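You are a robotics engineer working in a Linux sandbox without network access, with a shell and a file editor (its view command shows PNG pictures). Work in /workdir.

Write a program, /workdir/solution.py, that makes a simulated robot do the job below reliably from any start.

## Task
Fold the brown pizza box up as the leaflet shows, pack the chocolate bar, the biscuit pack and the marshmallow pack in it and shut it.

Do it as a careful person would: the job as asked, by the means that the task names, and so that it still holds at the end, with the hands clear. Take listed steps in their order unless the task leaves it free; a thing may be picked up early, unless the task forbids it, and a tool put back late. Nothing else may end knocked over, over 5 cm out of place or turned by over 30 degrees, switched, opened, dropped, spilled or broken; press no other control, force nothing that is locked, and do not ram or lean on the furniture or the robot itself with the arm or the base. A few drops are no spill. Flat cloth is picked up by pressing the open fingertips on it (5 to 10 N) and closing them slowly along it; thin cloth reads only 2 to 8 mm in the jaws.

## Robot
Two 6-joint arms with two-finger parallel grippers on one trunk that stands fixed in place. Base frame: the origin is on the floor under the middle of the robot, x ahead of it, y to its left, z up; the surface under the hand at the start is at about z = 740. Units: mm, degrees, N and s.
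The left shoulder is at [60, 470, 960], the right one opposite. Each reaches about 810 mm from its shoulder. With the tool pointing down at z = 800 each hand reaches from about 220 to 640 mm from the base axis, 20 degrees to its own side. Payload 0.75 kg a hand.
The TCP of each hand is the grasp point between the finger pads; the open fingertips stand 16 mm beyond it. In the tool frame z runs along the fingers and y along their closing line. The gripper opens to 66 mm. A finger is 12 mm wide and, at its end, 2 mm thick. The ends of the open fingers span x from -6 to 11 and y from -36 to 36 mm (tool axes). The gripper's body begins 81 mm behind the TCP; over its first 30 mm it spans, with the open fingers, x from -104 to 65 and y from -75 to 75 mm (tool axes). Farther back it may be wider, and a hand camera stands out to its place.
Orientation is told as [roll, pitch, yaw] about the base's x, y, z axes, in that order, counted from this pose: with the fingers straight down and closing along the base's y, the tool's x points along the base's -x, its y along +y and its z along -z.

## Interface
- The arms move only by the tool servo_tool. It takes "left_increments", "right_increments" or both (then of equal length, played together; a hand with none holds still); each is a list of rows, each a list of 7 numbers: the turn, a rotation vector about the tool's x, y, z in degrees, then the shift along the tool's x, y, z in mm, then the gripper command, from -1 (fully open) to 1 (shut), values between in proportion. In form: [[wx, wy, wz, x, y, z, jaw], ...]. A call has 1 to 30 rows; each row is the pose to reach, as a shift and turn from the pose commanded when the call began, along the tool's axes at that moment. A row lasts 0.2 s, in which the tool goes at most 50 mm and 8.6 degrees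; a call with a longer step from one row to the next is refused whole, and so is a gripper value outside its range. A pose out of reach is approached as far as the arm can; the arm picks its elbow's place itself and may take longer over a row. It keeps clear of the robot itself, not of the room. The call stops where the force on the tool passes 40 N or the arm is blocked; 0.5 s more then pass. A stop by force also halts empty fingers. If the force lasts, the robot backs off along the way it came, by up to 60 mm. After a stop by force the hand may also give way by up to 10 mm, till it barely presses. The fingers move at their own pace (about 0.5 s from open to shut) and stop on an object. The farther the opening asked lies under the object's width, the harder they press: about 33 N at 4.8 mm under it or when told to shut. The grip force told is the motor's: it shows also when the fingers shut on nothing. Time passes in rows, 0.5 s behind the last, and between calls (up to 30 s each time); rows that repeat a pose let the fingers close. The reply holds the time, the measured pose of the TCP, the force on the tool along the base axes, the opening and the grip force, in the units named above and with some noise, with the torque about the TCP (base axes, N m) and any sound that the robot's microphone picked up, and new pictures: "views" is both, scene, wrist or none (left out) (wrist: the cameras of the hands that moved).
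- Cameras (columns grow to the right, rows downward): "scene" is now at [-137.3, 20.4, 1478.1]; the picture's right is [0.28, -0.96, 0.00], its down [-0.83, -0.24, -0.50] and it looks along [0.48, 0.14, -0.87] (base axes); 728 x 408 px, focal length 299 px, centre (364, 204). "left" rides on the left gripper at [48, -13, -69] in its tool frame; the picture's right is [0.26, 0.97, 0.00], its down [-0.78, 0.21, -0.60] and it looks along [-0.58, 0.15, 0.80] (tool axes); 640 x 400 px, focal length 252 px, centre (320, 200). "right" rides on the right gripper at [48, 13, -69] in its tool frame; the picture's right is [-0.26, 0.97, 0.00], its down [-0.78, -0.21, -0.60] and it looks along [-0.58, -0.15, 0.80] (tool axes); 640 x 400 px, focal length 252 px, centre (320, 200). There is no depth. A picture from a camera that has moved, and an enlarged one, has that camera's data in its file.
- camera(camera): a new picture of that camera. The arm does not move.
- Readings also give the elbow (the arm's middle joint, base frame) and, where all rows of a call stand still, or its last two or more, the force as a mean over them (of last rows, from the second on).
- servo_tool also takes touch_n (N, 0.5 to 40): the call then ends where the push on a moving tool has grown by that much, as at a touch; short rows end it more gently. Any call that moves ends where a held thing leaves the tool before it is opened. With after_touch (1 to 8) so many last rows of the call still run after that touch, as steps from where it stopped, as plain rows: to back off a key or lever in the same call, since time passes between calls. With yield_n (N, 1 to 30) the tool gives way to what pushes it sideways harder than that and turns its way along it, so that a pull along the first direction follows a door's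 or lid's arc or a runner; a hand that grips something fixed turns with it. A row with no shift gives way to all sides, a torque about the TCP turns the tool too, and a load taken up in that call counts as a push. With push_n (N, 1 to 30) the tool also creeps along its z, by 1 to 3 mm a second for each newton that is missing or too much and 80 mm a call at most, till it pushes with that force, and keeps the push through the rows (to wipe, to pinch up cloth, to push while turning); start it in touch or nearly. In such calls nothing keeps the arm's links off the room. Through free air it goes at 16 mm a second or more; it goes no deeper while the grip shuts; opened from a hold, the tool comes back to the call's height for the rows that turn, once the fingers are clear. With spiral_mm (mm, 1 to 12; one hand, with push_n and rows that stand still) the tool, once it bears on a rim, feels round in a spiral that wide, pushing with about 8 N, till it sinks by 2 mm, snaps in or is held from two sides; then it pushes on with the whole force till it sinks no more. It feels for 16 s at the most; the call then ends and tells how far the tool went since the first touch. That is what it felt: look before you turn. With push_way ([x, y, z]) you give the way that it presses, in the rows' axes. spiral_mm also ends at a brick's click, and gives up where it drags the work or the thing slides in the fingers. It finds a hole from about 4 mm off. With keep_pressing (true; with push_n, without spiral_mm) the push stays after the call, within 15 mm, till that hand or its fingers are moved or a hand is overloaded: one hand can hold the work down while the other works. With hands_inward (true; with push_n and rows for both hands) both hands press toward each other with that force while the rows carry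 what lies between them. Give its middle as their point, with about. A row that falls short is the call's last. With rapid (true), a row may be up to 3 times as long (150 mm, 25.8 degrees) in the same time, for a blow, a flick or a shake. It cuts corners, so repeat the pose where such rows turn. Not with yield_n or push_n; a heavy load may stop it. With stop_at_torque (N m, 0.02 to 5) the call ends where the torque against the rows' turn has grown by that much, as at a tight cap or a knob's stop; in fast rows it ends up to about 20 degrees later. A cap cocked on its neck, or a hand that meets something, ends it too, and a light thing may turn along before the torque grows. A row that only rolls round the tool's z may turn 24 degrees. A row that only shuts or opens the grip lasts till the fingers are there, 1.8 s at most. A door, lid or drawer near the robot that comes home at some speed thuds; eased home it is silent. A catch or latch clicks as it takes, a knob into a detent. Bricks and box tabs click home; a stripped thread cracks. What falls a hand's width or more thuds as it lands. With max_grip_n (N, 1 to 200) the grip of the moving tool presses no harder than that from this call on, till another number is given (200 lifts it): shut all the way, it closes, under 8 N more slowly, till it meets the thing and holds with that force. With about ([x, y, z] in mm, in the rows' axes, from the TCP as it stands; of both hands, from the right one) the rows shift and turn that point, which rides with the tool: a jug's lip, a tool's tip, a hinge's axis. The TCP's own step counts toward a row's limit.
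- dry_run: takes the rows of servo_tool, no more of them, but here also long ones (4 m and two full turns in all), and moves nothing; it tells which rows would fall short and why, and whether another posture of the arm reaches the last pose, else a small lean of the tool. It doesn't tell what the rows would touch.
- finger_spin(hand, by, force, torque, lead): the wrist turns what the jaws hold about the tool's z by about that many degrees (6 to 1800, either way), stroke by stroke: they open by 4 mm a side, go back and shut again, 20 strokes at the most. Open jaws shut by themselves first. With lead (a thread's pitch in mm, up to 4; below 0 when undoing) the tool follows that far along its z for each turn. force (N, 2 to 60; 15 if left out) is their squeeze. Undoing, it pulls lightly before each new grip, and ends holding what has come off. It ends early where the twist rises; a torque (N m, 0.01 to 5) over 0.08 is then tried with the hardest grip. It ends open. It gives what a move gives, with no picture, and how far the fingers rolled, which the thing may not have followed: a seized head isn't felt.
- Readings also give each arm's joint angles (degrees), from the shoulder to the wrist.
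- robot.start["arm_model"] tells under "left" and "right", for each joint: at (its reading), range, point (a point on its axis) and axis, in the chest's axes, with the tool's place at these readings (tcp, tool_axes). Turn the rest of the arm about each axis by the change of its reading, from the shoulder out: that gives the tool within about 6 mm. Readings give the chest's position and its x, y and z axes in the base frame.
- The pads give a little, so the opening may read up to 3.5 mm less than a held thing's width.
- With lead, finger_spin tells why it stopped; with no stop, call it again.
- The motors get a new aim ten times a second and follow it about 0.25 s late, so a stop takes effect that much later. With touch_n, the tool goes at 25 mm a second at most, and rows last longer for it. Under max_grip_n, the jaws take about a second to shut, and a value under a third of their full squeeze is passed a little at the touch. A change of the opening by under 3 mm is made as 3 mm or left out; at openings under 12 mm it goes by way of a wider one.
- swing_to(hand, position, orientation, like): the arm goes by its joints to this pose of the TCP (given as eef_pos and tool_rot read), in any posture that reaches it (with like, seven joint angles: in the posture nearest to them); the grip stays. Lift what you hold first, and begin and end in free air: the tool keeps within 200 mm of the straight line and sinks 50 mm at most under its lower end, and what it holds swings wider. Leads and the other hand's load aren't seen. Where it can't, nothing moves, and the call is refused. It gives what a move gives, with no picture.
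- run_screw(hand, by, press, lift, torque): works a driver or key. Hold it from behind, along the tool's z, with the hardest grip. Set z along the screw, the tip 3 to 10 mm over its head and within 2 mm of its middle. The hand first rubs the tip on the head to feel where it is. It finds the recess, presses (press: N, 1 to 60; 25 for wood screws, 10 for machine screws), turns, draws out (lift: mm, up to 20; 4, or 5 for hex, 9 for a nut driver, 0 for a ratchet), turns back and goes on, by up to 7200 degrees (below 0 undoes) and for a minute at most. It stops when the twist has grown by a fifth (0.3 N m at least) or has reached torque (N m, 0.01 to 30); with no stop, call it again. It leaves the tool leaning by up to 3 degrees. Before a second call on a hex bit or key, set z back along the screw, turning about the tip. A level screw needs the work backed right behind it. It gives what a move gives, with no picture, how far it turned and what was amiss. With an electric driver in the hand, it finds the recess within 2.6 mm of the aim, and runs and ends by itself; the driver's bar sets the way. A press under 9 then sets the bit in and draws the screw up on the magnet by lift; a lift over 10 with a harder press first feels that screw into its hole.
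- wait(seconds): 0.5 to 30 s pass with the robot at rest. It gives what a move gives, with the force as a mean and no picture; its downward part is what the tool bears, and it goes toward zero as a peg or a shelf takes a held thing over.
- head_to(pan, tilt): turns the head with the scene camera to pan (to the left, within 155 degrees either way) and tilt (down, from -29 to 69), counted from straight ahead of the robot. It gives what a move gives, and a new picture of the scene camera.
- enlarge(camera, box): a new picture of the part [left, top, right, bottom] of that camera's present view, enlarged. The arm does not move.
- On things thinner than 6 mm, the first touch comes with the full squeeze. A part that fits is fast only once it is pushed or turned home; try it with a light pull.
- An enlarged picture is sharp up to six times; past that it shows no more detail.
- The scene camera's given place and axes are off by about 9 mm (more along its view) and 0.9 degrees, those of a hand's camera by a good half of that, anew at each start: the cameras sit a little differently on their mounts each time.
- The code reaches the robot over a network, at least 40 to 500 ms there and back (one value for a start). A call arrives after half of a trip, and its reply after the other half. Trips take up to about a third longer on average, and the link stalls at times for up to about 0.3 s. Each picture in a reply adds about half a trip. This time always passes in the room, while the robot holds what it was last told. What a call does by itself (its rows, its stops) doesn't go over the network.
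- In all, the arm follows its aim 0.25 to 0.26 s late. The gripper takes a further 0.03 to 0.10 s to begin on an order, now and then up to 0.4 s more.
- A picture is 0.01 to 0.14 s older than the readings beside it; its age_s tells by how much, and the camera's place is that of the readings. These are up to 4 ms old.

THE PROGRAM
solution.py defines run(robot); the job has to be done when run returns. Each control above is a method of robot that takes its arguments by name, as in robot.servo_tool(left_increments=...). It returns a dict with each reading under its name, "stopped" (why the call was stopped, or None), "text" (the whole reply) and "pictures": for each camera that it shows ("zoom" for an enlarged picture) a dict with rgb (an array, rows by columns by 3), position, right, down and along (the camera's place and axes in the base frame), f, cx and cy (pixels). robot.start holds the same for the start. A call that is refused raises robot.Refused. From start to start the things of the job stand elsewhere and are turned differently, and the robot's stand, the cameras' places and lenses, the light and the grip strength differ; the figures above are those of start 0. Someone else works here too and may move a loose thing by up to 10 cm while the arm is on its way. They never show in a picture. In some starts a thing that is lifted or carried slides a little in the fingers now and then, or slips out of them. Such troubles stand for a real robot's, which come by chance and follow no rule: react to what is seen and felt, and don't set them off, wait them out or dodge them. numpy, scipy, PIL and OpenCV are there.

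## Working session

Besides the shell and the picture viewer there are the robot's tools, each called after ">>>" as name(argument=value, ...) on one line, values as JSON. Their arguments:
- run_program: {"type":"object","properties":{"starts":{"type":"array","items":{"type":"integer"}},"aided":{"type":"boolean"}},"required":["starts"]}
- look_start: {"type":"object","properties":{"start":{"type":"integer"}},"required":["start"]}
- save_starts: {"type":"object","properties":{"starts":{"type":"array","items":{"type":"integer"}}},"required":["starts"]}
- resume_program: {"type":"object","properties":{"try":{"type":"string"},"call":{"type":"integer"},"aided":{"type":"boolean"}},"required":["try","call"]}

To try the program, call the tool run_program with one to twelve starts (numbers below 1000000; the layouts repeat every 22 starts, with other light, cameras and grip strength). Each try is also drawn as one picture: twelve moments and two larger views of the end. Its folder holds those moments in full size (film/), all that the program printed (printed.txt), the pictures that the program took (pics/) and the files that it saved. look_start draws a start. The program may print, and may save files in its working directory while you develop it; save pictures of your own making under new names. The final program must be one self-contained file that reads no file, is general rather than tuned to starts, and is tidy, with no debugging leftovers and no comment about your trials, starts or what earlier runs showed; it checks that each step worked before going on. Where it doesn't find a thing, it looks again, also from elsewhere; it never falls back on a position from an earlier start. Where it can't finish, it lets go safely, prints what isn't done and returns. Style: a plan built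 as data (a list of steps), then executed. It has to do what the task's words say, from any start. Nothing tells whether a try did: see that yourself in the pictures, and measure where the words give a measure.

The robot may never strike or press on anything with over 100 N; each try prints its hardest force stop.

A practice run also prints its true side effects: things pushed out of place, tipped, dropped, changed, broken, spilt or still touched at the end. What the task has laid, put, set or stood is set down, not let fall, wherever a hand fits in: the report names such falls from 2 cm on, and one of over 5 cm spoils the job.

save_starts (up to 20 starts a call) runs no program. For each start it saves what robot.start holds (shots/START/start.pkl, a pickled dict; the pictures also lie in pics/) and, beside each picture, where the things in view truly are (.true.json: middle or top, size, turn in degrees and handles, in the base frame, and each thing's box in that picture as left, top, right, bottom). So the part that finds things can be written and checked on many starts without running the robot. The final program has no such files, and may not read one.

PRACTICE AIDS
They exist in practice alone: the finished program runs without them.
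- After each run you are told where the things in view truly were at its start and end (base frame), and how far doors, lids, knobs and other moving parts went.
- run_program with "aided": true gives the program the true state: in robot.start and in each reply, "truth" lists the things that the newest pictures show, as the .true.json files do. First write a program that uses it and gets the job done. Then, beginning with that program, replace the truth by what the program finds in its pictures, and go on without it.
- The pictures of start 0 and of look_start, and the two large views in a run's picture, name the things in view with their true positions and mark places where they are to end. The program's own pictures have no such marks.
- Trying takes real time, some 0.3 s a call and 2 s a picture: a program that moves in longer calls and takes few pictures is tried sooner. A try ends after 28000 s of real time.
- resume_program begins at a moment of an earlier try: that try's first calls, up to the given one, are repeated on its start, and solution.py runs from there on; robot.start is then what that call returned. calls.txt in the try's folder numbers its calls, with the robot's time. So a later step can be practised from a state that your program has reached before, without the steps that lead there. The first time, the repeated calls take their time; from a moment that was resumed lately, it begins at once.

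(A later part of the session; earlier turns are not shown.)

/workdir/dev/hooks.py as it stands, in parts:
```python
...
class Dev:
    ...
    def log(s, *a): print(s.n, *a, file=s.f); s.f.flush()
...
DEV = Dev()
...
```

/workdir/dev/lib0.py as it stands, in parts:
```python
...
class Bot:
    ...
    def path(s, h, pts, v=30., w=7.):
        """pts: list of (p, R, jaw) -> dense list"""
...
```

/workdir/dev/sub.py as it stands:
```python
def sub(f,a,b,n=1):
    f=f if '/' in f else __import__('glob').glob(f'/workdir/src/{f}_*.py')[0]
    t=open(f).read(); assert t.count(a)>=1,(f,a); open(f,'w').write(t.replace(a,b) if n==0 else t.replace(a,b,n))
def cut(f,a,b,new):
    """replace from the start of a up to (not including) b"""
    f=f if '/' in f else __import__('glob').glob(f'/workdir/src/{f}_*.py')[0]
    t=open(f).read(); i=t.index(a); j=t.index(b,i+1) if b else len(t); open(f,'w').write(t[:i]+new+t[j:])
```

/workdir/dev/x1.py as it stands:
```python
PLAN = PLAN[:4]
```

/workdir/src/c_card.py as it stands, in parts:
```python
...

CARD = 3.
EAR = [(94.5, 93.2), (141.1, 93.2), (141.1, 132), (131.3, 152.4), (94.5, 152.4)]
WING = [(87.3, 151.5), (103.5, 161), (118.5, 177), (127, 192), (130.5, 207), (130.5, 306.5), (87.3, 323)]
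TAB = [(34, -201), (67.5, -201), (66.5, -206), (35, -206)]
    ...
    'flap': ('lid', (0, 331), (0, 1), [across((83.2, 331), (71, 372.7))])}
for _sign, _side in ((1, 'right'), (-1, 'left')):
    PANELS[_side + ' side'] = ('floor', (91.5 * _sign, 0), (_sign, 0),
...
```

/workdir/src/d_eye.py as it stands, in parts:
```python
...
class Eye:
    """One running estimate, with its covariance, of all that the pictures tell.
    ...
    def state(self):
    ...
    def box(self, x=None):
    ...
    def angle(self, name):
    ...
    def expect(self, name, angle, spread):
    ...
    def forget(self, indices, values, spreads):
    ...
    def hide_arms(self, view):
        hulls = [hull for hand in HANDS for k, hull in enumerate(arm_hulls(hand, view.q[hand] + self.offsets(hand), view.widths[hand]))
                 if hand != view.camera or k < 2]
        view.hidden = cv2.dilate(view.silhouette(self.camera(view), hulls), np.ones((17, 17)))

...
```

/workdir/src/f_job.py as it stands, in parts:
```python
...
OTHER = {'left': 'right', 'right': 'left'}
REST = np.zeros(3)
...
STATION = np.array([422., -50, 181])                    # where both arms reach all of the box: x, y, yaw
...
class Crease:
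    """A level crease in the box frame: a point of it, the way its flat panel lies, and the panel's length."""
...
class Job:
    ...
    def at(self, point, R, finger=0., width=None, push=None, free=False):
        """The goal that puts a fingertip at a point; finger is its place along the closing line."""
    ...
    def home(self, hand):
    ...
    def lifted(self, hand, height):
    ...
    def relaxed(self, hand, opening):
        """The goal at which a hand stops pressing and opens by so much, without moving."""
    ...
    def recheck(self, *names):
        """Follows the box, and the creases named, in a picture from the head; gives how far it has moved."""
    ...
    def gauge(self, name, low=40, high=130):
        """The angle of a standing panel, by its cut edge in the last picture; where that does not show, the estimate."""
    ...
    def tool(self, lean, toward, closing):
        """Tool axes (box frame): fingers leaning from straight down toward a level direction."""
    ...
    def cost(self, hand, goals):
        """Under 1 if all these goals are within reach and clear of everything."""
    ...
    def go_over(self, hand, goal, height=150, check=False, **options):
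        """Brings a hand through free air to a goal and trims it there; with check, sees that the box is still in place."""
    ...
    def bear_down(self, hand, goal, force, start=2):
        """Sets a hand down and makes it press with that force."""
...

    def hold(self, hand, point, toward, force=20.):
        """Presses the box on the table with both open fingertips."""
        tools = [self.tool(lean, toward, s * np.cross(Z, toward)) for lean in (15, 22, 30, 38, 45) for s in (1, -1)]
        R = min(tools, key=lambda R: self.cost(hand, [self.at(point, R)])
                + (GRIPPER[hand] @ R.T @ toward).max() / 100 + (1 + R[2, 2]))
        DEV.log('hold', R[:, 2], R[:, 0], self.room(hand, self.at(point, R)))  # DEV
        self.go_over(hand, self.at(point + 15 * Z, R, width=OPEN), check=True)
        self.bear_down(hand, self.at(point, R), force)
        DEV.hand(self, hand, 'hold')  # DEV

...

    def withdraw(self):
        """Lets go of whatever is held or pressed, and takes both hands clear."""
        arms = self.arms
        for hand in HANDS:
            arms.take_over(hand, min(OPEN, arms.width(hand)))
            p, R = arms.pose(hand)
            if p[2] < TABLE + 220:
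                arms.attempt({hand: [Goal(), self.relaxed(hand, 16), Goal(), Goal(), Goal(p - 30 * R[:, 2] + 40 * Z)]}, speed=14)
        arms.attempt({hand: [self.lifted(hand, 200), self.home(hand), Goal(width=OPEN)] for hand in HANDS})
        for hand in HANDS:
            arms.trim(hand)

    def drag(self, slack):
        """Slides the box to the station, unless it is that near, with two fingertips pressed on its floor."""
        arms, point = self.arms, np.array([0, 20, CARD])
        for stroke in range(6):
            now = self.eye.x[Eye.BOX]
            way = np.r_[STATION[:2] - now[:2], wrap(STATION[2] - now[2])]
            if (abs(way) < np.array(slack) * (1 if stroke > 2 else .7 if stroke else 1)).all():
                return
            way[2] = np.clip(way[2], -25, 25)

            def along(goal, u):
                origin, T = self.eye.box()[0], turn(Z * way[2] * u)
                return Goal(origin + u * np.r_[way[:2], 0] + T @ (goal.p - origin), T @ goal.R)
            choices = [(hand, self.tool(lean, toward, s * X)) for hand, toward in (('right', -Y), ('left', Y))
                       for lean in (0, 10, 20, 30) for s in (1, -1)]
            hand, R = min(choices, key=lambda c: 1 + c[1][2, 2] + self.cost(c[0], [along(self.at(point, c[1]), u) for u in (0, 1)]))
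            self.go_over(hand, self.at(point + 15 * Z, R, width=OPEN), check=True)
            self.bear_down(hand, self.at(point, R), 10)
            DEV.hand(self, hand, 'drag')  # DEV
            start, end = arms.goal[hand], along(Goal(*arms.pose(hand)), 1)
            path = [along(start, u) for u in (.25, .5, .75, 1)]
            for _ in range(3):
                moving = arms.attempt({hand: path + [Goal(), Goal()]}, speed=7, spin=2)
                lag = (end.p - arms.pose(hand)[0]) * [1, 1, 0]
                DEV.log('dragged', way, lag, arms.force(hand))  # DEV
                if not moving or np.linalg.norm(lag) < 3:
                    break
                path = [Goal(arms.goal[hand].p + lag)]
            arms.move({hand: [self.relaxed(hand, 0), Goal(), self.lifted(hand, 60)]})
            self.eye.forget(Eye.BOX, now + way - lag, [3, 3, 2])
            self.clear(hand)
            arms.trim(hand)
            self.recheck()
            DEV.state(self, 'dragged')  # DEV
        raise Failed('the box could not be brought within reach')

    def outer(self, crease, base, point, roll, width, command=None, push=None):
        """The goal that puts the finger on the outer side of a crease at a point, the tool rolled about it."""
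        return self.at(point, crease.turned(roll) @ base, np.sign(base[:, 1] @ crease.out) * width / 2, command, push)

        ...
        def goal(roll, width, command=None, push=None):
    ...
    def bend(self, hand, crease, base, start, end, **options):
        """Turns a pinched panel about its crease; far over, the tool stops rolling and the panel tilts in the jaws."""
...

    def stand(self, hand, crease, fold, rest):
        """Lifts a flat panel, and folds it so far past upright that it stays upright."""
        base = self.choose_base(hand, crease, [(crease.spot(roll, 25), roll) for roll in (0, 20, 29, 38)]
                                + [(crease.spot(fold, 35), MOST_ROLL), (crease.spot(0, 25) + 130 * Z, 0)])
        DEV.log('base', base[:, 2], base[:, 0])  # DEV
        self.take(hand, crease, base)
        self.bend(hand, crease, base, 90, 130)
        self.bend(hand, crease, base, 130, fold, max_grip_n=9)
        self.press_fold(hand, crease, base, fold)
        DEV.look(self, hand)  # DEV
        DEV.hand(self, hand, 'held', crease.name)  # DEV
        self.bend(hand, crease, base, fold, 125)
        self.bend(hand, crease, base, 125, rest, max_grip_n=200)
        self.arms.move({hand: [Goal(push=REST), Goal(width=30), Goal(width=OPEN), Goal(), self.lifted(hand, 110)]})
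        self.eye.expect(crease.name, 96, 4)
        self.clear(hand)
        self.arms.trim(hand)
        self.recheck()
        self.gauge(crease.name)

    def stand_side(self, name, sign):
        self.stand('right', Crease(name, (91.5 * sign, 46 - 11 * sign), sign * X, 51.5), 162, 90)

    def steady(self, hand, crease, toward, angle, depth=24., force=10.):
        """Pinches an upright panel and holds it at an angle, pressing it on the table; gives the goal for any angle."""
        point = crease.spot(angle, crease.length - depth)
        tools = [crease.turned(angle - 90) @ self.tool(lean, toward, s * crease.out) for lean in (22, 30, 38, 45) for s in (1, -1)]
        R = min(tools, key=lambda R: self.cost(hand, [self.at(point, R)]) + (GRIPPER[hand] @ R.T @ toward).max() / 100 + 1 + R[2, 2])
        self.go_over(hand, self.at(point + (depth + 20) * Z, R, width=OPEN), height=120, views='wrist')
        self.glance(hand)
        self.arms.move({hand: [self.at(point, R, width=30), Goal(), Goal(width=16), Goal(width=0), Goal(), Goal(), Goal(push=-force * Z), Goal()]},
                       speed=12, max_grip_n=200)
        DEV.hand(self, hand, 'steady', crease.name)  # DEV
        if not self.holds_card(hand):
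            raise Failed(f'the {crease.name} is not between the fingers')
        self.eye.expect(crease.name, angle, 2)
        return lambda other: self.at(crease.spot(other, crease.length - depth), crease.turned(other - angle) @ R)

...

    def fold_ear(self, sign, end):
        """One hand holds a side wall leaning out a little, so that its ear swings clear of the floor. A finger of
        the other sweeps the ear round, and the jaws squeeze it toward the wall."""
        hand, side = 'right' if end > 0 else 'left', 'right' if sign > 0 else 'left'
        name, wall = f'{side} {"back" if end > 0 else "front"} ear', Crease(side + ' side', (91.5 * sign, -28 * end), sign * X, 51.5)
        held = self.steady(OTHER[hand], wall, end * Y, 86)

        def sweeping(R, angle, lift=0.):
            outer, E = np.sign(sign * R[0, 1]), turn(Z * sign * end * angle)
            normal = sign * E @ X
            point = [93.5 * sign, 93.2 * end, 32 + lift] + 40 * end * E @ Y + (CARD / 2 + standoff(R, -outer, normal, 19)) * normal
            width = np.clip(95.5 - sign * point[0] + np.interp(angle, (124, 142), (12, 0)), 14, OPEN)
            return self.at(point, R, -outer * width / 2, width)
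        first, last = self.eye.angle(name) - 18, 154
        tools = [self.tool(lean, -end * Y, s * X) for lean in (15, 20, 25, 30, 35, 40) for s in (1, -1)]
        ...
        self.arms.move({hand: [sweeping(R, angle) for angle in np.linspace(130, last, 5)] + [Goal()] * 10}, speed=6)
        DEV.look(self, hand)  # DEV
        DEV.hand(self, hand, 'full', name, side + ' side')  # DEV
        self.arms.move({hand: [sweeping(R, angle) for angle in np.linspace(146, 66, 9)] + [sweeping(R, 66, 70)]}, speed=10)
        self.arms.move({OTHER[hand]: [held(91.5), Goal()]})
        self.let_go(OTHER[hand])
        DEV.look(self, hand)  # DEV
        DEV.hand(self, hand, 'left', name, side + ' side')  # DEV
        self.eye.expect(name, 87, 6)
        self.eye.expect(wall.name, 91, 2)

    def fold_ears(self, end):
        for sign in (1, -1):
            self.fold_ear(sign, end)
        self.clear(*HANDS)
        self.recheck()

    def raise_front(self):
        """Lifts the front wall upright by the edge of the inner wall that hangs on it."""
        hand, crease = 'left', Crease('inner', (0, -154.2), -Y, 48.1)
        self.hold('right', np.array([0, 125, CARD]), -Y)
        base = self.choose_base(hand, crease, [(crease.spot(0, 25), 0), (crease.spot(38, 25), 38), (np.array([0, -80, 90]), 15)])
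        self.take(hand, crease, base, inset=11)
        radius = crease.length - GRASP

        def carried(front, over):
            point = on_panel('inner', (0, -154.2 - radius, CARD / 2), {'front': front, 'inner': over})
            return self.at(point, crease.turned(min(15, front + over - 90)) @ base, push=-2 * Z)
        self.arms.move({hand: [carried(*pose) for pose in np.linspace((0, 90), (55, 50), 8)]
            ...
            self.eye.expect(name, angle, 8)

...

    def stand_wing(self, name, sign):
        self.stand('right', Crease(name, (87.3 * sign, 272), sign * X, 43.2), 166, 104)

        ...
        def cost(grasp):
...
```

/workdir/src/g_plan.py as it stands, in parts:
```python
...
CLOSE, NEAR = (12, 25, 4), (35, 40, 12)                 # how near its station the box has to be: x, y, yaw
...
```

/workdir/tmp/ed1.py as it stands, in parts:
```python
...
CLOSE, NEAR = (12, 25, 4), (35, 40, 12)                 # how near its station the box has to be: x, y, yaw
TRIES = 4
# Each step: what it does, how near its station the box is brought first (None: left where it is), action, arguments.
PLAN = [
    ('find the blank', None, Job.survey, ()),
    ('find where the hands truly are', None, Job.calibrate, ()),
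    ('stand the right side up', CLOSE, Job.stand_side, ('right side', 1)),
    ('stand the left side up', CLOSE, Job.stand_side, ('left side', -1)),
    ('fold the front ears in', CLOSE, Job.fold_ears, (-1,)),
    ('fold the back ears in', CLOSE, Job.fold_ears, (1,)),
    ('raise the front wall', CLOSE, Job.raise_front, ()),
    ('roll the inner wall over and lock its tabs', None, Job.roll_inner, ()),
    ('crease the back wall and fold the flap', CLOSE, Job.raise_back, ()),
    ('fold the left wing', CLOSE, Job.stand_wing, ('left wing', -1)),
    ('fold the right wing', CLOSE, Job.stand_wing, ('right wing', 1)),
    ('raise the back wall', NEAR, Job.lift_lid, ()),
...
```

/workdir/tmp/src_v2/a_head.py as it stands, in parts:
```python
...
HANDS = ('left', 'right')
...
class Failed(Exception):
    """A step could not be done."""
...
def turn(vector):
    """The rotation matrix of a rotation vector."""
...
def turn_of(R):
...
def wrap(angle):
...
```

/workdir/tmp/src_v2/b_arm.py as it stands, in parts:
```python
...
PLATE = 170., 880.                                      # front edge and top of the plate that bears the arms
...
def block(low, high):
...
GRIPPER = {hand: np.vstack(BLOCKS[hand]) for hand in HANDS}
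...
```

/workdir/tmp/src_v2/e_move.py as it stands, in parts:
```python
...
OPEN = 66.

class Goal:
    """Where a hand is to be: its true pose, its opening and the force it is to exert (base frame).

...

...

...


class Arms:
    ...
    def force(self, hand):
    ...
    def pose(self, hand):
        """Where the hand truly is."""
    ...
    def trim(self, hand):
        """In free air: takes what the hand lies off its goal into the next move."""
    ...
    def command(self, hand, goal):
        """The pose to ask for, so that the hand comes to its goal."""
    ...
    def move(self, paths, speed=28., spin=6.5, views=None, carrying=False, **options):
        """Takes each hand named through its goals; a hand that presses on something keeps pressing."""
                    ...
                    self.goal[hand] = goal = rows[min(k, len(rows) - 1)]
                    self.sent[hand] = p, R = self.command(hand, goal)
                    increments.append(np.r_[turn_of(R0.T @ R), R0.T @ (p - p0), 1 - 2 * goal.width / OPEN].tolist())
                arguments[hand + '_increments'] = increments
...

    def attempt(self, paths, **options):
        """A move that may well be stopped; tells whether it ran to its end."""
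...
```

View /workdir/tmp/a.png

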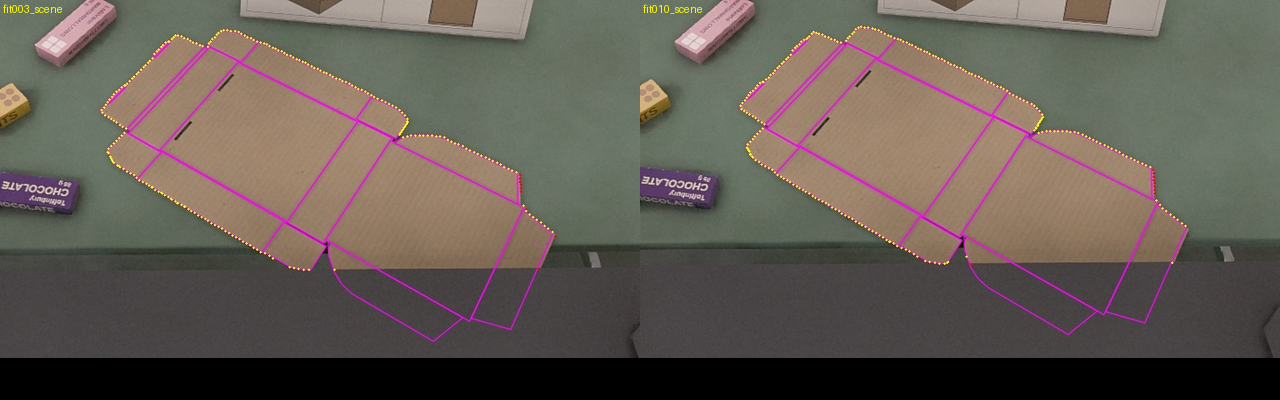

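```bash
cd /workdir && cat > tmp/ed3.py <<'E'
import sys; sys.path.insert(0,'dev')
from sub import *
sub('d',"                 if hand != view.camera or k < 2]\n","                 if hand != view.camera or k < 2] + [block((0, -600, PLATE[1] - 10), (PLATE[0], 600, PLATE[1]))]\n")
sub('e','''                    self.sent[hand] = p, R = self.command(hand, goal)
''','''                    self.sent[hand] = p, R = limited(self.sent[hand], self.command(hand, goal))
''')
sub('e','''class Goal:''','''def limited(last, pose):
    """The pose, or as much of the way to it as one row can go."""
    step, twist = pose[0] - last[0], turn_of(pose[1] @ last[1].T)
    share = 1 / max(1, np.linalg.norm(step) / 49, np.linalg.norm(twist) / 8.4)
    return last[0] + share * step, turn(share * twist) @ last[1]


class Goal:''')
cut('f','    def hold(self','    def withdraw(','''    def hold(self, hand, point, toward, force=20., later=lambda goal: goal):
        """Presses the box on the table with both open fingertips; later tells where a goal is yet to be taken."""
        tools = [self.tool(lean, toward, s * np.cross(Z, toward)) for lean in (15, 22, 30, 38, 45) for s in (1, -1)]
        R = min(tools, key=lambda R: self.cost(hand, [self.at(point, R), later(self.at(point, R))])
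                + (GRIPPER[hand] @ R.T @ toward).max() / 100 + (1 + R[2, 2]))
        self.go_over(hand, self.at(point + 15 * Z, R, width=OPEN), check=True)
        self.bear_down(hand, self.at(point, R), force)
        DEV.hand(self, hand, f'hold {R[:, 2] * 10}')  # DEV

    def clear(self, *hands, height=170):
        self.arms.move({hand: [Goal(push=REST), self.lifted(hand, height), self.home(hand), Goal()] for hand in hands})
        for hand in hands:
            self.arms.trim(hand)

''')
cut('f','    def drag(self','    def outer(','''    def drag(self, slack):
        """Slides the box to the station, unless it is that near, with the fingertips pressed on its floor and its flat lid."""
        arms, spots = self.arms, {'left': (np.array([0, 5, CARD]), Y)}
        if self.eye.angle('back') < 15:
            spots['right'] = np.array([-25, 215, CARD]), -Y
        for _ in range(5):
            if (abs(self.off_station()) < slack).all():
                return

            def along(goal, u=1., push=None):
                origin, way = self.eye.box()[0], -self.off_station() * u * [1, 1, len(spots) - 1]
                T = turn(Z * way[2])
                return Goal(origin + [*way[:2], 0] + T @ (goal.p - origin), T @ goal.R, None, push)
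            for hand, (point, toward) in spots.items():
                self.hold(hand, point, toward, 11, along)
            ends = {hand: along(Goal(*arms.pose(hand))).p for hand in spots}
            ways = {hand: ends[hand] - arms.pose(hand)[0] for hand in spots}
            steps = np.linspace(0, 1, 4 + int(max(map(np.linalg.norm, ways.values())) / 6))[1:]
            paths = {hand: [along(arms.goal[hand], u, arms.goal[hand].push + 3 * way / max(8, np.linalg.norm(way))) for u in steps]
                     for hand, way in ways.items()}
            for _ in range(3):
                moving = arms.attempt({hand: path + [Goal(), Goal()] for hand, path in paths.items()})
                lags = {hand: (ends[hand] - arms.pose(hand)[0]) * [1, 1, 0] for hand in spots}
                DEV.log('dragged', -self.off_station(), *lags.values(), *[np.int32(arms.force(hand)) for hand in spots])  # DEV
                if not moving or max(map(np.linalg.norm, lags.values())) < 4:
                    break
                paths = {hand: [Goal(arms.goal[hand].p + lag)] for hand, lag in lags.items()}
            arms.move({hand: [self.relaxed(hand, 0), Goal(), self.lifted(hand, 70)] for hand in spots})
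            self.eye.forget(Eye.BOX, self.eye.x[Eye.BOX] - self.off_station() * [1, 1, len(spots) - 1], [3, 3, 2])
            self.clear(*spots)
            self.recheck()
            DEV.state(self, 'dragged')  # DEV
        raise Failed('the box could not be brought within reach')

    def off_station(self):
        off = self.eye.x[Eye.BOX] - STATION
        return np.r_[off[:2], wrap(off[2])]

''')
sub('f',"    def stand(self, hand, crease, fold, rest):","    def stand(self, hand, crease, fold, rest, ears=()):")
cut('f',"        self.bend(hand, crease, base, 125, rest, max_grip_n=200)","    def steady(",'''        self.bend(hand, crease, base, 125, rest, max_grip_n=200)
        self.arms.move({hand: [Goal(push=REST), Goal(width=30), Goal(width=OPEN), Goal(), self.lifted(hand, 110)]})
        self.eye.expect(crease.name, min(rest, 97), 3)
        for name in ears:                               # the flat walls have bent them outward
            self.eye.expect(name, -43, 6)
        self.clear(hand)
        self.recheck()
        if not -7 < self.gauge(crease.name) - min(rest, 97) < 12:
            raise Failed(f'the {crease.name} does not stay upright')

    def stand_side(self, side):
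        sign = SIDES[side]
        self.stand('right', Crease(side + ' side', (91.5 * sign, 46 - 11 * sign), sign * X, 51.5), 162, 92,
                   (side + ' front ear', side + ' back ear'))

''')
sub('c',"CARD = 3.\n","CARD = 3.\nSIDES = {'right': 1, 'left': -1}\n")
sub('c',"for _sign, _side in ((1, 'right'), (-1, 'left')):","for _side, _sign in SIDES.items():",0)
sub('f',"""    def stand_wing(self, name, sign):
        self.stand('right', Crease(name, (87.3 * sign, 272), sign * X, 43.2), 166, 104)""","""    def stand_wing(self, side):
        self.stand('right', Crease(side + ' wing', (87.3 * SIDES[side], 272), SIDES[side] * X, 43.2), 166, 104)""")
sub('f',"    def fold_ear(self, sign, end):","    def fold_ear(self, side, end):")
sub('f',"""        hand, side = 'right' if end > 0 else 'left', 'right' if sign > 0 else 'left'
""","""        hand, sign = 'right' if end > 0 else 'left', SIDES[side]
""")
cut('f',"        self.eye.expect(name, 87, 6)","    def raise_front",'''        self.eye.expect(name, 87, 6)
        self.eye.expect(wall.name, 91, 2)
        self.clear(*HANDS)
        self.recheck()
        self.gauge(wall.name)
        if not 62 < self.gauge(name, -75, 115) < 100:
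            raise Failed(f'the {name} does not stay folded')

''')
sub('f',"""        held = self.steady(OTHER[hand], wall, end * Y, 86)
""","""        self.gauge(name, -75, 115)
        held = self.steady(OTHER[hand], wall, end * Y, 86)
""")
sub('g',"Job.stand_side, ('right side', 1))","Job.stand_side, ('right',))")
sub('g',"Job.stand_side, ('left side', -1))","Job.stand_side, ('left',))")
sub('g',"('left wing', -1)","('left',)"); sub('g',"('right wing', 1)","('right',)")
cut('g',"    ('fold the front ears in'","    ('raise the front wall'","""    ('fold the right front ear in', CLOSE, Job.fold_ear, ('right', -1)),
    ('fold the left front ear in', CLOSE, Job.fold_ear, ('left', -1)),
    ('fold the right back ear in', CLOSE, Job.fold_ear, ('right', 1)),
    ('fold the left back ear in', CLOSE, Job.fold_ear, ('left', 1)),
""")
sub('f',"""        self.clear(*HANDS)
        for name in ('front', 'rim', 'inner', 'right side', 'left side', 'right front ear', 'left front ear'):
            self.eye.expect(name, 90, 1)
        self.recheck()
""","""        self.clear(*HANDS)
        for name in ('front', 'rim', 'inner', 'right side', 'left side', 'right front ear', 'left front ear'):
            self.eye.expect(name, 90, 1)
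        self.recheck('front')
        if self.eye.angle('front') < 80:
            raise Failed('the tabs have not locked')
        self.eye.expect('front', 90, 1)
""")
sub('g',"TRIES = 4\n","TRIES = 4\nTRIES = 2  # DEV\n")
E
python3 tmp/ed3.py && python3 build.py dev/all.py && python3 dev/fake2.py 0 8 10 19; grep -E "hold" tmp/log.txt | head -3; sed -i 's/PLAN\[:4\]/PLAN[:14]/' dev/x1.py; python3 build.py dev/x1.py
cat > S <<'E'
#!/bin/bash
# short log: S RUNDIRPREFIX [regex] [cols]
for d in /workdir/runs/$1*; do echo "# ${d##*/}"; cat $d/log.txt | grep -E "${2:-TROUBLE|STOP|GAVE|END|gauge|sought|poor|heard}" | sed 's/  */ /g; s/\[ /[/g' | cut -c1-${3:-170}; done
E
chmod +x S
```

```text
start 0 calls 367 pics 139 s 627  
start 8 calls 368 pics 139 s 626 10l:far615,sh 11l:far615,sh 13l:far616,sh 14l:far616,sh 15l:far616,sh 17l:far616,sh 18l:sh 313l:far601 325l:far651 326l:far679,sh 327l:far679,sh 328l:far661 12
start 10 calls 365 pics 139 s 617  
start 19 calls 366 pics 139 s 625  
12 hold [ 0.   6.2 -7.9] l [-33   5   3] [33  5  3] F [0 0 0] w 66.0 g 10
16 hold [ 0.  -6.2 -7.9] r [  8 215   3] [-58 215   3] F [0 0 0] w 66.0 g 10
153 hold [ 0.  -6.2 -7.9] r [ 33 125   3] [-33 125   3] F [0 0 0] w 66.0 g 10
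```

```bash
cd /workdir && python3 - <<'E'
import sys; sys.path.insert(0,'dev')
from sub import *
sub('f',"{'left': (np.array([0, 5, CARD]), Y)}","{'left': (np.array([0, 5 if self.eye.angle('right front ear') > 45 else -80, CARD]), Y)}")
E
python3 build.py dev/x1.py; python3 dev/fake2.py 8 15; grep -n "PLAN\[" solution.py | tail -2
```

```text
start 8 calls 302 pics 110 s 515  
start 15 calls 300 pics 110 s 508  
1535:            print('Not done:', '; '.join(words for words, *_ in PLAN[k:]))
1587:PLAN = PLAN[:14]
```

>>> run_program(starts=[0,4,7,10,15,19], aided=true)

```text
start 0: the program ran to its end; ended at 953 s after 456 calls; force stops 0; side effects: none; picture: runs/069_start0/film.png
truly, at the start (base frame, mm): brown pizza box middle [374.0, -32.0, 741.0], turned 157.0 degrees; chocolate bar middle [315.0, 269.0, 748.0], turned -56.0 degrees; brown pizza box inside top [373.0, -34.0, 743.0], turned 157.0 degrees; biscuit pack middle [423.0, 298.0, 751.0], turned -69.0 degrees; marshmallow pack middle [528.0, 350.0, 751.0], turned 77.0 degrees; brown pizza box right side middle [266.0, 14.0, 741.0], turned to -0.0 degrees (shut 90.0, open 0.0); brown pizza box right back ear middle [219.0, -99.0, 741.0], turned to 0.0 degrees (shut 90.0, open 0.0); brown pizza box back wall middle [326.0, -145.0, 741.0], turned to -0.0 degrees (shut 90.0, open 0.0); brown pizza box right front ear middle [314.0, 126.0, 741.0], turned to -0.0 degrees (shut 90.0, open 0.0); brown pizza box front wall middle [422.0, 81.0, 741.0], turned to -0.0 degrees (shut 90.0, open 0.0); brown pizza box inner wall middle [444.0, 133.0, 741.0], turned to 0.0 degrees (shut 90.0, open 0.0); brown pizza box wall top middle [433.0, 107.0, 741.0], turned to 0.0 degrees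 (shut 90.0, open 0.0); brown pizza box left side middle [482.0, -78.0, 741.0], turned to 0.0 degrees (shut 90.0, open 0.0); brown pizza box right lid wing middle [181.0, -214.0, 741.0], turned to 0.0 degrees (shut 90.0, open 0.0); brown pizza box left back ear middle [434.0, -190.0, 741.0], turned to 0.0 degrees (shut 90.0, open 0.0); brown pizza box lid middle [281.0, -252.0, 741.0], turned to -0.0 degrees (shut 90.0, open 0.0)
truly, at the end (base frame, mm): brown pizza box middle [418.0, -63.0, 742.0], turned -180.0 degrees; chocolate bar middle [315.0, 269.0, 748.0], turned -56.0 degrees; brown pizza box inside top [418.0, -65.0, 743.0], turned -180.0 degrees; biscuit pack middle [423.0, 298.0, 751.0], turned -69.0 degrees; marshmallow pack middle [528.0, 350.0, 751.0], turned 77.0 degrees; brown pizza box right lid wing middle [311.0, -306.0, 742.0], turned to 0.3 degrees (shut 90.0, open 0.0); brown pizza box lid flap middle [418.0, -415.0, 742.0], turned to 0.0 degrees (shut 90.0, open 0.0); brown pizza box lid middle [418.0, -303.0, 741.0], turned to 0.0 degrees (shut 90.0, open 0.0); brown pizza box right back ear middle [356.0, -160.0, 766.0], turned to 84.1 degrees (shut 90.0, open 0.0); brown pizza box inner wall middle [418.0, 108.0, 760.0], turned to 44.4 degrees (shut 90.0, open 0.0); brown pizza box left lid wing middle [525.0, -306.0, 742.0], turned to 0.2 degrees (shut 90.0, open 0.0); brown pizza box back wall middle [418.0, -186.0, 742.0], turned to -0.0 degrees (shut 90.0, open 0.0); brown pizza box left back ear middle [480.0, -159.0, 766.0], turned to 84.1 degrees (shut 90.0, open 0.0); brown pizza box wall top middle [418.0, 88.0, 742.0], turned to 1.2 degrees (shut 90.0, open 0.0); brown pizza box right front ear middle [356.0, 32.0, 766.0],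 turned to 85.8 degrees (shut 90.0, open 0.0); brown pizza box front wall middle [418.0, 59.0, 742.0], turned to 0.6 degrees (shut 90.0, open 0.0)
truly, parts that move: brown pizza box right side turns from 90 (shut) to 0 (open) degrees: -0 at the start, -0 to 161.5 on the way, 91.9 at the end; brown pizza box right back ear turns from 90 (shut) to 0 (open) degrees: 0 at the start, -75.3 to 154.1 on the way, 84.1 at the end; brown pizza box back wall turns from 90 (shut) to 0 (open) degrees: -0 at the start, -0.5 to 0.5 on the way, -0 at the end; brown pizza box right front ear turns from 90 (shut) to 0 (open) degrees: -0 at the start, -75 to 150.3 on the way, 85.8 at the end; brown pizza box front wall turns from 90 (shut) to 0 (open) degrees: -0 at the start, -0.1 to 1 on the way, 0.6 at the end; brown pizza box inner wall turns from 90 (shut) to 0 (open) degrees: 0 at the start, -0.1 to 82.1 on the way, 44.4 at the end; brown pizza box wall top turns from 90 (shut) to 0 (open) degrees: 0 at the start, 0 to 10.6 on the way, 1.2 at the end; brown pizza box left side turns from 90 (shut) to 0 (open) degrees: 0 at the start, 0 to 162.5 on the way, 91.1 at the end
raise the front wall: the inner could not be lifted
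raise the front wall: the inner could not be lifted

start 4: the program ran to its end; ended at 1020 s after 403 calls; force stops 0; side effects: none; picture: runs/069_start4/film.png
truly, at the start (base frame, mm): brown pizza box middle [418.0, -15.0, 741.0], turned -178.0 degrees; chocolate bar middle [315.0, 324.0, 748.0], turned -45.0 degrees; brown pizza box inside top [418.0, -17.0, 743.0], turned -178.0 degrees; biscuit pack middle [441.0, 355.0, 751.0], turned 83.0 degrees; marshmallow pack middle [556.0, 320.0, 751.0], turned 75.0 degrees; brown pizza box right side middle [301.0, -20.0, 741.0], turned to 0.0 degrees (shut 90.0, open 0.0); brown pizza box right front ear middle [295.0, 102.0, 741.0], turned to -0.0 degrees (shut 90.0, open 0.0); brown pizza box right back ear middle [306.0, -142.0, 741.0], turned to 0.0 degrees (shut 90.0, open 0.0); brown pizza box front wall middle [412.0, 107.0, 741.0], turned to -0.0 degrees (shut 90.0, open 0.0); brown pizza box wall top middle [411.0, 136.0, 741.0], turned to -0.0 degrees (shut 90.0, open 0.0); brown pizza box back wall middle [423.0, -137.0, 741.0], turned to -0.0 degrees (shut 90.0, open 0.0); brown pizza box inner wall middle [410.0, 164.0, 741.0], turned to 0.0 degrees (shut 90.0, open 0.0); brown pizza box left side middle [535.0, -10.0, 741.0], turned to 0.0 degrees (shut 90.0, open 0.0); brown pizza box right lid wing middle [321.0, -262.0, 741.0], turned to 0.0 degrees (shut 90.0, open 0.0); brown pizza box left front ear middle [529.0, 112.0, 741.0], turned to -0.0 degrees (shut 90.0, open 0.0); brown pizza box left back ear middle [540.0, -132.0, 741.0], turned to 0.0 degrees (shut 90.0, open 0.0)
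truly, at the end (base frame, mm): brown pizza box middle [409.0, -51.0, 741.0], turned -180.0 degrees; chocolate bar middle [315.0, 324.0, 748.0], turned -45.0 degrees; brown pizza box inside top [409.0, -53.0, 743.0], turned -180.0 degrees; biscuit pack middle [441.0, 355.0, 751.0], turned 83.0 degrees; marshmallow pack middle [556.0, 320.0, 751.0], turned 75.0 degrees; brown pizza box lid flap middle [409.0, -361.0, 867.0], turned to 52.7 degrees (shut 90.0, open 0.0); brown pizza box right lid wing middle [325.0, -269.0, 825.0], turned to 98.2 degrees (shut 90.0, open 0.0); brown pizza box lid middle [409.0, -275.0, 806.0], turned to -1.8 degrees (shut 90.0, open 0.0); brown pizza box left lid wing middle [494.0, -269.0, 825.0], turned to 95.4 degrees (shut 90.0, open 0.0); brown pizza box right back ear middle [346.0, -146.0, 767.0], turned to 85.6 degrees (shut 90.0, open 0.0); brown pizza box back wall middle [409.0, -170.0, 754.0], turned to 27.9 degrees (shut 90.0, open 0.0); brown pizza box wall top middle [409.0, 43.0, 793.0], turned to 85.6 degrees (shut 90.0, open 0.0); brown pizza box left back ear middle [472.0, -146.0, 767.0], turned to 85.4 degrees (shut 90.0, open 0.0); brown pizza box front wall middle [409.0, 46.0, 767.0], turned to 89.5 degrees (shut 90.0, open 0.0); brown pizza box inner wall middle [409.0, 39.0, 768.0], turned to 93.5 degrees (shut 90.0, open 0.0); brown pizza box left front ear middle [471.0, 42.0, 767.0], turned to 89.6 degrees (shut 90.0, open 0.0)
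truly, parts that move: brown pizza box right side turns from 90 (shut) to 0 (open) degrees: 0 at the start, 0 to 161.8 on the way, 90.1 at the end; brown pizza box right front ear turns from 90 (shut) to 0 (open) degrees: -0 at the start, -76.2 to 149.4 on the way, 89.6 at the end; brown pizza box right back ear turns from 90 (shut) to 0 (open) degrees: 0 at the start, -76.6 to 152.6 on the way, 85.6 at the end; brown pizza box front wall turns from 90 (shut) to 0 (open) degrees: -0 at the start, -0.1 to 90.6 on the way, 89.5 at the end; brown pizza box wall top turns from 90 (shut) to 0 (open) degrees: -0 at the start, -0.5 to 86.8 on the way, 85.6 at the end; brown pizza box back wall turns from 90 (shut) to 0 (open) degrees: -0 at the start, -0.5 to 90.5 on the way, 27.9 at the end; brown pizza box inner wall turns from 90 (shut) to 0 (open) degrees: 0 at the start, 0 to 122.5 on the way, 93.5 at the end; brown pizza box left side turns from 90 (shut) to 0 (open) degrees: 0 at the start, 0 to 162.3 on the way, 90.1 at the end
fold the left wing: the left wing does not stay upright

start 7: the program ran to its end; ended at 935 s after 457 calls; force stops 2, the hardest at 44 N; side effects: none; picture: runs/069_start7/film.png
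truly, at the start (base frame, mm): brown pizza box middle [466.0, -68.0, 741.0], turned -179.0 degrees; chocolate bar middle [562.0, 355.0, 748.0], turned 2.0 degrees; brown pizza box inside top [466.0, -70.0, 743.0], turned -179.0 degrees; biscuit pack middle [369.0, 295.0, 751.0], turned -180.0 degrees; marshmallow pack middle [568.0, 227.0, 751.0], turned -14.0 degrees; brown pizza box right side middle [349.0, -70.0, 741.0], turned to 0.0 degrees (shut 90.0, open 0.0); brown pizza box right front ear middle [347.0, 52.0, 741.0], turned to -0.0 degrees (shut 90.0, open 0.0); brown pizza box front wall middle [464.0, 54.0, 741.0], turned to -0.0 degrees (shut 90.0, open 0.0); brown pizza box right back ear middle [352.0, -192.0, 741.0], turned to 0.0 degrees (shut 90.0, open 0.0); brown pizza box wall top middle [464.0, 83.0, 741.0], turned to -0.0 degrees (shut 90.0, open 0.0); brown pizza box back wall middle [469.0, -190.0, 741.0], turned to -0.0 degrees (shut 90.0, open 0.0); brown pizza box inner wall middle [463.0, 112.0, 741.0], turned to 0.0 degrees (shut 90.0, open 0.0); brown pizza box left side middle [584.0, -66.0, 741.0], turned to 0.0 degrees (shut 90.0, open 0.0); brown pizza box left front ear middle [581.0, 57.0, 741.0], turned to -0.0 degrees (shut 90.0, open 0.0); brown pizza box right lid wing middle [364.0, -313.0, 741.0], turned to 0.0 degrees (shut 90.0, open 0.0); brown pizza box left back ear middle [586.0, -188.0, 741.0], turned to 0.0 degrees (shut 90.0, open 0.0)
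truly, at the end (base frame, mm): brown pizza box middle [325.0, -63.0, 742.0], turned 177.0 degrees; chocolate bar middle [562.0, 355.0, 748.0], turned 2.0 degrees; brown pizza box inside top [325.0, -65.0, 743.0], turned 177.0 degrees; biscuit pack middle [369.0, 295.0, 751.0], turned -180.0 degrees; marshmallow pack middle [568.0, 227.0, 751.0], turned -14.0 degrees; brown pizza box lid flap middle [307.0, -414.0, 742.0], turned to 0.0 degrees (shut 90.0, open 0.0); brown pizza box lid middle [313.0, -302.0, 741.0], turned to 0.0 degrees (shut 90.0, open 0.0); brown pizza box right lid wing middle [206.0, -300.0, 742.0], turned to 0.1 degrees (shut 90.0, open 0.0); brown pizza box left lid wing middle [420.0, -311.0, 742.0], turned to 0.3 degrees (shut 90.0, open 0.0); brown pizza box right back ear middle [217.0, -177.0, 766.0], turned to -20.3 degrees (shut 90.0, open 0.0); brown pizza box inner wall middle [335.0, 116.0, 742.0], turned to 0.0 degrees (shut 90.0, open 0.0); brown pizza box back wall middle [319.0, -185.0, 742.0], turned to -0.0 degrees (shut 90.0, open 0.0); brown pizza box left back ear middle [428.0, -190.0, 760.0], turned to -0.3 degrees (shut 90.0, open 0.0); brown pizza box wall top middle [333.0, 88.0, 741.0], turned to 0.0 degrees (shut 90.0, open 0.0); brown pizza box right front ear middle [226.0, 62.0, 766.0], turned to -25.7 degrees (shut 90.0, open 0.0); brown pizza box front wall middle [332.0, 59.0, 742.0], turned to -0.0 degrees (shut 90.0, open 0.0)
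truly, parts that move: brown pizza box right side turns from 90 (shut) to 0 (open) degrees: 0 at the start, 0 to 154.6 on the way, 86.5 at the end; brown pizza box right front ear turns from 90 (shut) to 0 (open) degrees: -0 at the start, -51.3 to -0 on the way, -25.7 at the end; brown pizza box front wall turns from 90 (shut) to 0 (open) degrees: -0 at the start, -0.1 to 0.5 on the way, -0 at the end; brown pizza box right back ear turns from 90 (shut) to 0 (open) degrees: 0 at the start, -51.7 to 0 on the way, -20.3 at the end; brown pizza box wall top turns from 90 (shut) to 0 (open) degrees: -0 at the start, -0 to 0.1 on the way, 0 at the end; brown pizza box back wall turns from 90 (shut) to 0 (open) degrees: -0 at the start, -0.9 to 0.1 on the way, -0 at the end; brown pizza box inner wall turns from 90 (shut) to 0 (open) degrees: 0 at the start, 0 to 0.1 on the way, 0 at the end; brown pizza box left side turns from 90 (shut) to 0 (open) degrees: 0 at the start, 0 to 86.8 on the way, 47.9 at the end
stand the left side up: the left side could not be lifted
stand the left side up: the left side could not be lifted

start 10: the program ran to its end; ended at 981 s after 392 calls; force stops 0; side effects: none; picture: runs/069_start10/film.png
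truly, at the start (base frame, mm): brown pizza box middle [385.0, -90.0, 741.0], turned -157.0 degrees; chocolate bar middle [308.0, 230.0, 748.0], turned -3.0 degrees; brown pizza box inside top [386.0, -92.0, 743.0], turned -157.0 degrees; biscuit pack middle [371.0, 362.0, 751.0], turned -153.0 degrees; marshmallow pack middle [451.0, 258.0, 751.0], turned -4.0 degrees; brown pizza box right front ear middle [229.0, -24.0, 741.0], turned to -0.0 degrees (shut 90.0, open 0.0); brown pizza box front wall middle [337.0, 22.0, 741.0], turned to -0.0 degrees (shut 90.0, open 0.0); brown pizza box wall top middle [326.0, 49.0, 741.0], turned to -0.0 degrees (shut 90.0, open 0.0); brown pizza box inner wall middle [314.0, 75.0, 741.0], turned to 0.0 degrees (shut 90.0, open 0.0); brown pizza box right side middle [277.0, -136.0, 741.0], turned to 0.0 degrees (shut 90.0, open 0.0); brown pizza box left front ear middle [444.0, 68.0, 741.0], turned to -0.0 degrees (shut 90.0, open 0.0); brown pizza box left side middle [493.0, -44.0, 741.0], turned to 0.0 degrees (shut 90.0, open 0.0); brown pizza box right back ear middle [325.0, -248.0, 741.0], turned to 0.0 degrees (shut 90.0, open 0.0); brown pizza box back wall middle [433.0, -203.0, 741.0], turned to -0.0 degrees (shut 90.0, open 0.0); brown pizza box left back ear middle [540.0, -156.0, 741.0], turned to 0.0 degrees (shut 90.0, open 0.0)
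truly, at the end (base frame, mm): brown pizza box middle [410.0, -54.0, 742.0], turned 176.0 degrees; chocolate bar middle [308.0, 230.0, 748.0], turned -3.0 degrees; brown pizza box inside top [410.0, -56.0, 743.0], turned 176.0 degrees; biscuit pack middle [371.0, 362.0, 751.0], turned -153.0 degrees; marshmallow pack middle [451.0, 258.0, 751.0], turned -4.0 degrees; brown pizza box lid flap middle [390.0, -363.0, 867.0], turned to 52.8 degrees (shut 90.0, open 0.0); brown pizza box right lid wing middle [312.0, -266.0, 826.0], turned to 98.0 degrees (shut 90.0, open 0.0); brown pizza box lid middle [396.0, -277.0, 807.0], turned to -3.0 degrees (shut 90.0, open 0.0); brown pizza box left lid wing middle [481.0, -277.0, 826.0], turned to 95.0 degrees (shut 90.0, open 0.0); brown pizza box right back ear middle [341.0, -145.0, 767.0], turned to 86.0 degrees (shut 90.0, open 0.0); brown pizza box back wall middle [403.0, -173.0, 754.0], turned to 29.1 degrees (shut 90.0, open 0.0); brown pizza box wall top middle [416.0, 39.0, 793.0], turned to 88.2 degrees (shut 90.0, open 0.0); brown pizza box front wall middle [416.0, 43.0, 767.0], turned to 89.5 degrees (shut 90.0, open 0.0); brown pizza box left back ear middle [466.0, -152.0, 766.0], turned to 87.7 degrees (shut 90.0, open 0.0); brown pizza box inner wall middle [416.0, 36.0, 768.0], turned to 91.0 degrees (shut 90.0, open 0.0); brown pizza box left front ear middle [478.0, 35.0, 766.0], turned to 89.6 degrees (shut 90.0, open 0.0)
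truly, parts that move: brown pizza box right front ear turns from 90 (shut) to 0 (open) degrees: -0 at the start, -75.4 to 150.5 on the way, 89.6 at the end; brown pizza box front wall turns from 90 (shut) to 0 (open) degrees: -0 at the start, -0.1 to 90.7 on the way, 89.5 at the end; brown pizza box wall top turns from 90 (shut) to 0 (open) degrees: -0 at the start, -0 to 89.7 on the way, 88.2 at the end; brown pizza box inner wall turns from 90 (shut) to 0 (open) degrees: 0 at the start, 0 to 131 on the way, 91 at the end; brown pizza box right side turns from 90 (shut) to 0 (open) degrees: 0 at the start, 0 to 161.5 on the way, 90.6 at the end; brown pizza box left front ear turns from 90 (shut) to 0 (open) degrees: -0 at the start, -45 to 155.5 on the way, 89.6 at the end; brown pizza box left side turns from 90 (shut) to 0 (open) degrees: 0 at the start, 0 to 152.8 on the way, 91.4 at the end; brown pizza box right back ear turns from 90 (shut) to 0 (open) degrees: 0 at the start, -75.8 to 153.3 on the way, 86 at the end

start 15: the program ran to its end; ended at 620 s after 245 calls; force stops 0; side effects: treat box left side is still touched; picture: runs/069_start15/film.png
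truly, at the start (base frame, mm): brown pizza box middle [450.0, -85.0, 741.0], turned -165.0 degrees; chocolate bar middle [369.0, 263.0, 748.0], turned 92.0 degrees; brown pizza box inside top [451.0, -86.0, 743.0], turned -165.0 degrees; biscuit pack middle [543.0, 279.0, 751.0], turned -107.0 degrees; marshmallow pack middle [685.0, 267.0, 751.0], turned 78.0 degrees; brown pizza box right front ear middle [306.0, 4.0, 741.0], turned to -0.0 degrees (shut 90.0, open 0.0); brown pizza box right side middle [337.0, -114.0, 741.0], turned to -0.0 degrees (shut 90.0, open 0.0); brown pizza box front wall middle [419.0, 34.0, 741.0], turned to -0.0 degrees (shut 90.0, open 0.0); brown pizza box wall top middle [412.0, 62.0, 741.0], turned to -0.0 degrees (shut 90.0, open 0.0); brown pizza box right back ear middle [368.0, -232.0, 741.0], turned to 0.0 degrees (shut 90.0, open 0.0); brown pizza box inner wall middle [405.0, 89.0, 741.0], turned to 0.0 degrees (shut 90.0, open 0.0); brown pizza box back wall middle [481.0, -203.0, 741.0], turned to -0.0 degrees (shut 90.0, open 0.0); brown pizza box left front ear middle [532.0, 64.0, 741.0], turned to -0.0 degrees (shut 90.0, open 0.0); brown pizza box left side middle [564.0, -55.0, 741.0], turned to 0.0 degrees (shut 90.0, open 0.0); brown pizza box right lid wing middle [408.0, -347.0, 741.0], turned to 0.0 degrees (shut 90.0, open 0.0); brown pizza box left back ear middle [595.0, -173.0, 741.0], turned to 0.0 degrees (shut 90.0, open 0.0)
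truly, at the end (base frame, mm): brown pizza box middle [194.0, -86.0, 152.0], turned -29.0 degrees; chocolate bar middle [369.0, 263.0, 748.0], turned 92.0 degrees; biscuit pack middle [543.0, 279.0, 751.0], turned -107.0 degrees; marshmallow pack middle [685.0, 267.0, 751.0], turned 78.0 degrees
truly, parts that move: brown pizza box right front ear turns from 90 (shut) to 0 (open) degrees: -0 at the start, -73.5 to -0 on the way, -41.1 at the end; brown pizza box right side turns from 90 (shut) to 0 (open) degrees: -0 at the start, -0 to 160.9 on the way, 92.4 at the end; brown pizza box front wall turns from 90 (shut) to 0 (open) degrees: -0 at the start, -0 to 0.4 on the way, -0 at the end; brown pizza box wall top turns from 90 (shut) to 0 (open) degrees: -0 at the start, -0 to -0 on the way, 0 at the end; brown pizza box right back ear turns from 90 (shut) to 0 (open) degrees: 0 at the start, -73.9 to 0 on the way, -32.8 at the end; brown pizza box inner wall turns from 90 (shut) to 0 (open) degrees: 0 at the start, 0 to 0 on the way, 0 at the end; brown pizza box back wall turns from 90 (shut) to 0 (open) degrees: -0 at the start, -0.7 to 0.1 on the way, -0 at the end; brown pizza box left front ear turns from 90 (shut) to 0 (open) degrees: -0 at the start, -0 to 0.5 on the way, 0.2 at the end
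stand the left side up: the left side could not be lifted
stand the left side up: the box is not to be seen

start 19: the program ran to its end; ended at 703 s after 285 calls; force stops 0; side effects: none; picture: runs/069_start19/film.png
truly, at the start (base frame, mm): brown pizza box middle [412.0, -27.0, 741.0], turned 146.0 degrees; chocolate bar middle [323.0, 265.0, 748.0], turned 82.0 degrees; brown pizza box inside top [411.0, -28.0, 743.0], turned 146.0 degrees; biscuit pack middle [432.0, 344.0, 751.0], turned -48.0 degrees; marshmallow pack middle [599.0, 239.0, 751.0], turned 146.0 degrees; brown pizza box right back ear middle [247.0, -63.0, 741.0], turned to 0.0 degrees (shut 90.0, open 0.0); brown pizza box right side middle [315.0, 38.0, 741.0], turned to -0.0 degrees (shut 90.0, open 0.0); brown pizza box back wall middle [344.0, -128.0, 741.0], turned to -0.0 degrees (shut 90.0, open 0.0); brown pizza box right front ear middle [383.0, 140.0, 741.0], turned to -0.0 degrees (shut 90.0, open 0.0); brown pizza box right lid wing middle [188.0, -169.0, 741.0], turned to 0.0 degrees (shut 90.0, open 0.0); brown pizza box lid middle [279.0, -226.0, 741.0], turned to -0.0 degrees (shut 90.0, open 0.0); brown pizza box inner wall middle [512.0, 122.0, 741.0], turned to 0.0 degrees (shut 90.0, open 0.0); brown pizza box wall top middle [496.0, 99.0, 741.0], turned to -0.0 degrees (shut 90.0, open 0.0); brown pizza box front wall middle [480.0, 75.0, 741.0], turned to -0.0 degrees (shut 90.0, open 0.0); brown pizza box left back ear middle [441.0, -193.0, 741.0], turned to 0.0 degrees (shut 90.0, open 0.0); brown pizza box left side middle [509.0, -92.0, 741.0], turned to 0.0 degrees (shut 90.0, open 0.0)
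truly, at the end (base frame, mm): brown pizza box middle [419.0, -59.0, 742.0], turned 177.0 degrees; chocolate bar middle [323.0, 265.0, 748.0], turned 82.0 degrees; brown pizza box inside top [419.0, -61.0, 743.0], turned 177.0 degrees; biscuit pack middle [432.0, 344.0, 751.0], turned -48.0 degrees; marshmallow pack middle [599.0, 239.0, 751.0], turned 146.0 degrees; brown pizza box lid flap middle [400.0, -410.0, 742.0], turned to 0.0 degrees (shut 90.0, open 0.0); brown pizza box right lid wing middle [299.0, -296.0, 742.0], turned to 0.1 degrees (shut 90.0, open 0.0); brown pizza box lid middle [406.0, -298.0, 742.0], turned to -0.0 degrees (shut 90.0, open 0.0); brown pizza box right back ear middle [303.0, -168.0, 767.0], turned to -41.1 degrees (shut 90.0, open 0.0); brown pizza box left lid wing middle [513.0, -307.0, 742.0], turned to 0.3 degrees (shut 90.0, open 0.0); brown pizza box inner wall middle [429.0, 120.0, 742.0], turned to -0.0 degrees (shut 90.0, open 0.0); brown pizza box back wall middle [412.0, -181.0, 742.0], turned to 0.0 degrees (shut 90.0, open 0.0); brown pizza box wall top middle [427.0, 92.0, 742.0], turned to -0.0 degrees (shut 90.0, open 0.0); brown pizza box right front ear middle [362.0, 41.0, 767.0], turned to 83.7 degrees (shut 90.0, open 0.0); brown pizza box left back ear middle [523.0, -179.0, 767.0], turned to -43.8 degrees (shut 90.0, open 0.0); brown pizza box front wall middle [426.0, 63.0, 742.0], turned to 0.0 degrees (shut 90.0, open 0.0)
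truly, parts that move: brown pizza box right back ear turns from 90 (shut) to 0 (open) degrees: 0 at the start, -74.2 to 0 on the way, -41.1 at the end; brown pizza box right side turns from 90 (shut) to 0 (open) degrees: -0 at the start, -0 to 161 on the way, 90.8 at the end; brown pizza box back wall turns from 90 (shut) to 0 (open) degrees: -0 at the start, -0.9 to 0.2 on the way, 0 at the end; brown pizza box right front ear turns from 90 (shut) to 0 (open) degrees: -0 at the start, -73.8 to 148.7 on the way, 83.7 at the end; brown pizza box right lid wing turns from 90 (shut) to 0 (open) degrees: 0 at the start, 0 to 0.1 on the way, 0.1 at the end; brown pizza box lid turns from 90 (shut) to 0 (open) degrees: -0 at the start, -0.1 to 0.1 on the way, -0 at the end; brown pizza box inner wall turns from 90 (shut) to 0 (open) degrees: 0 at the start, 0 to 0 on the way, -0 at the end; brown pizza box wall top turns from 90 (shut) to 0 (open) degrees: -0 at the start, -0 to -0 on the way, -0 at the end
fold the left front ear in: the left front ear does not stay folded
fold the left front ear in: the left front ear does not stay folded
```

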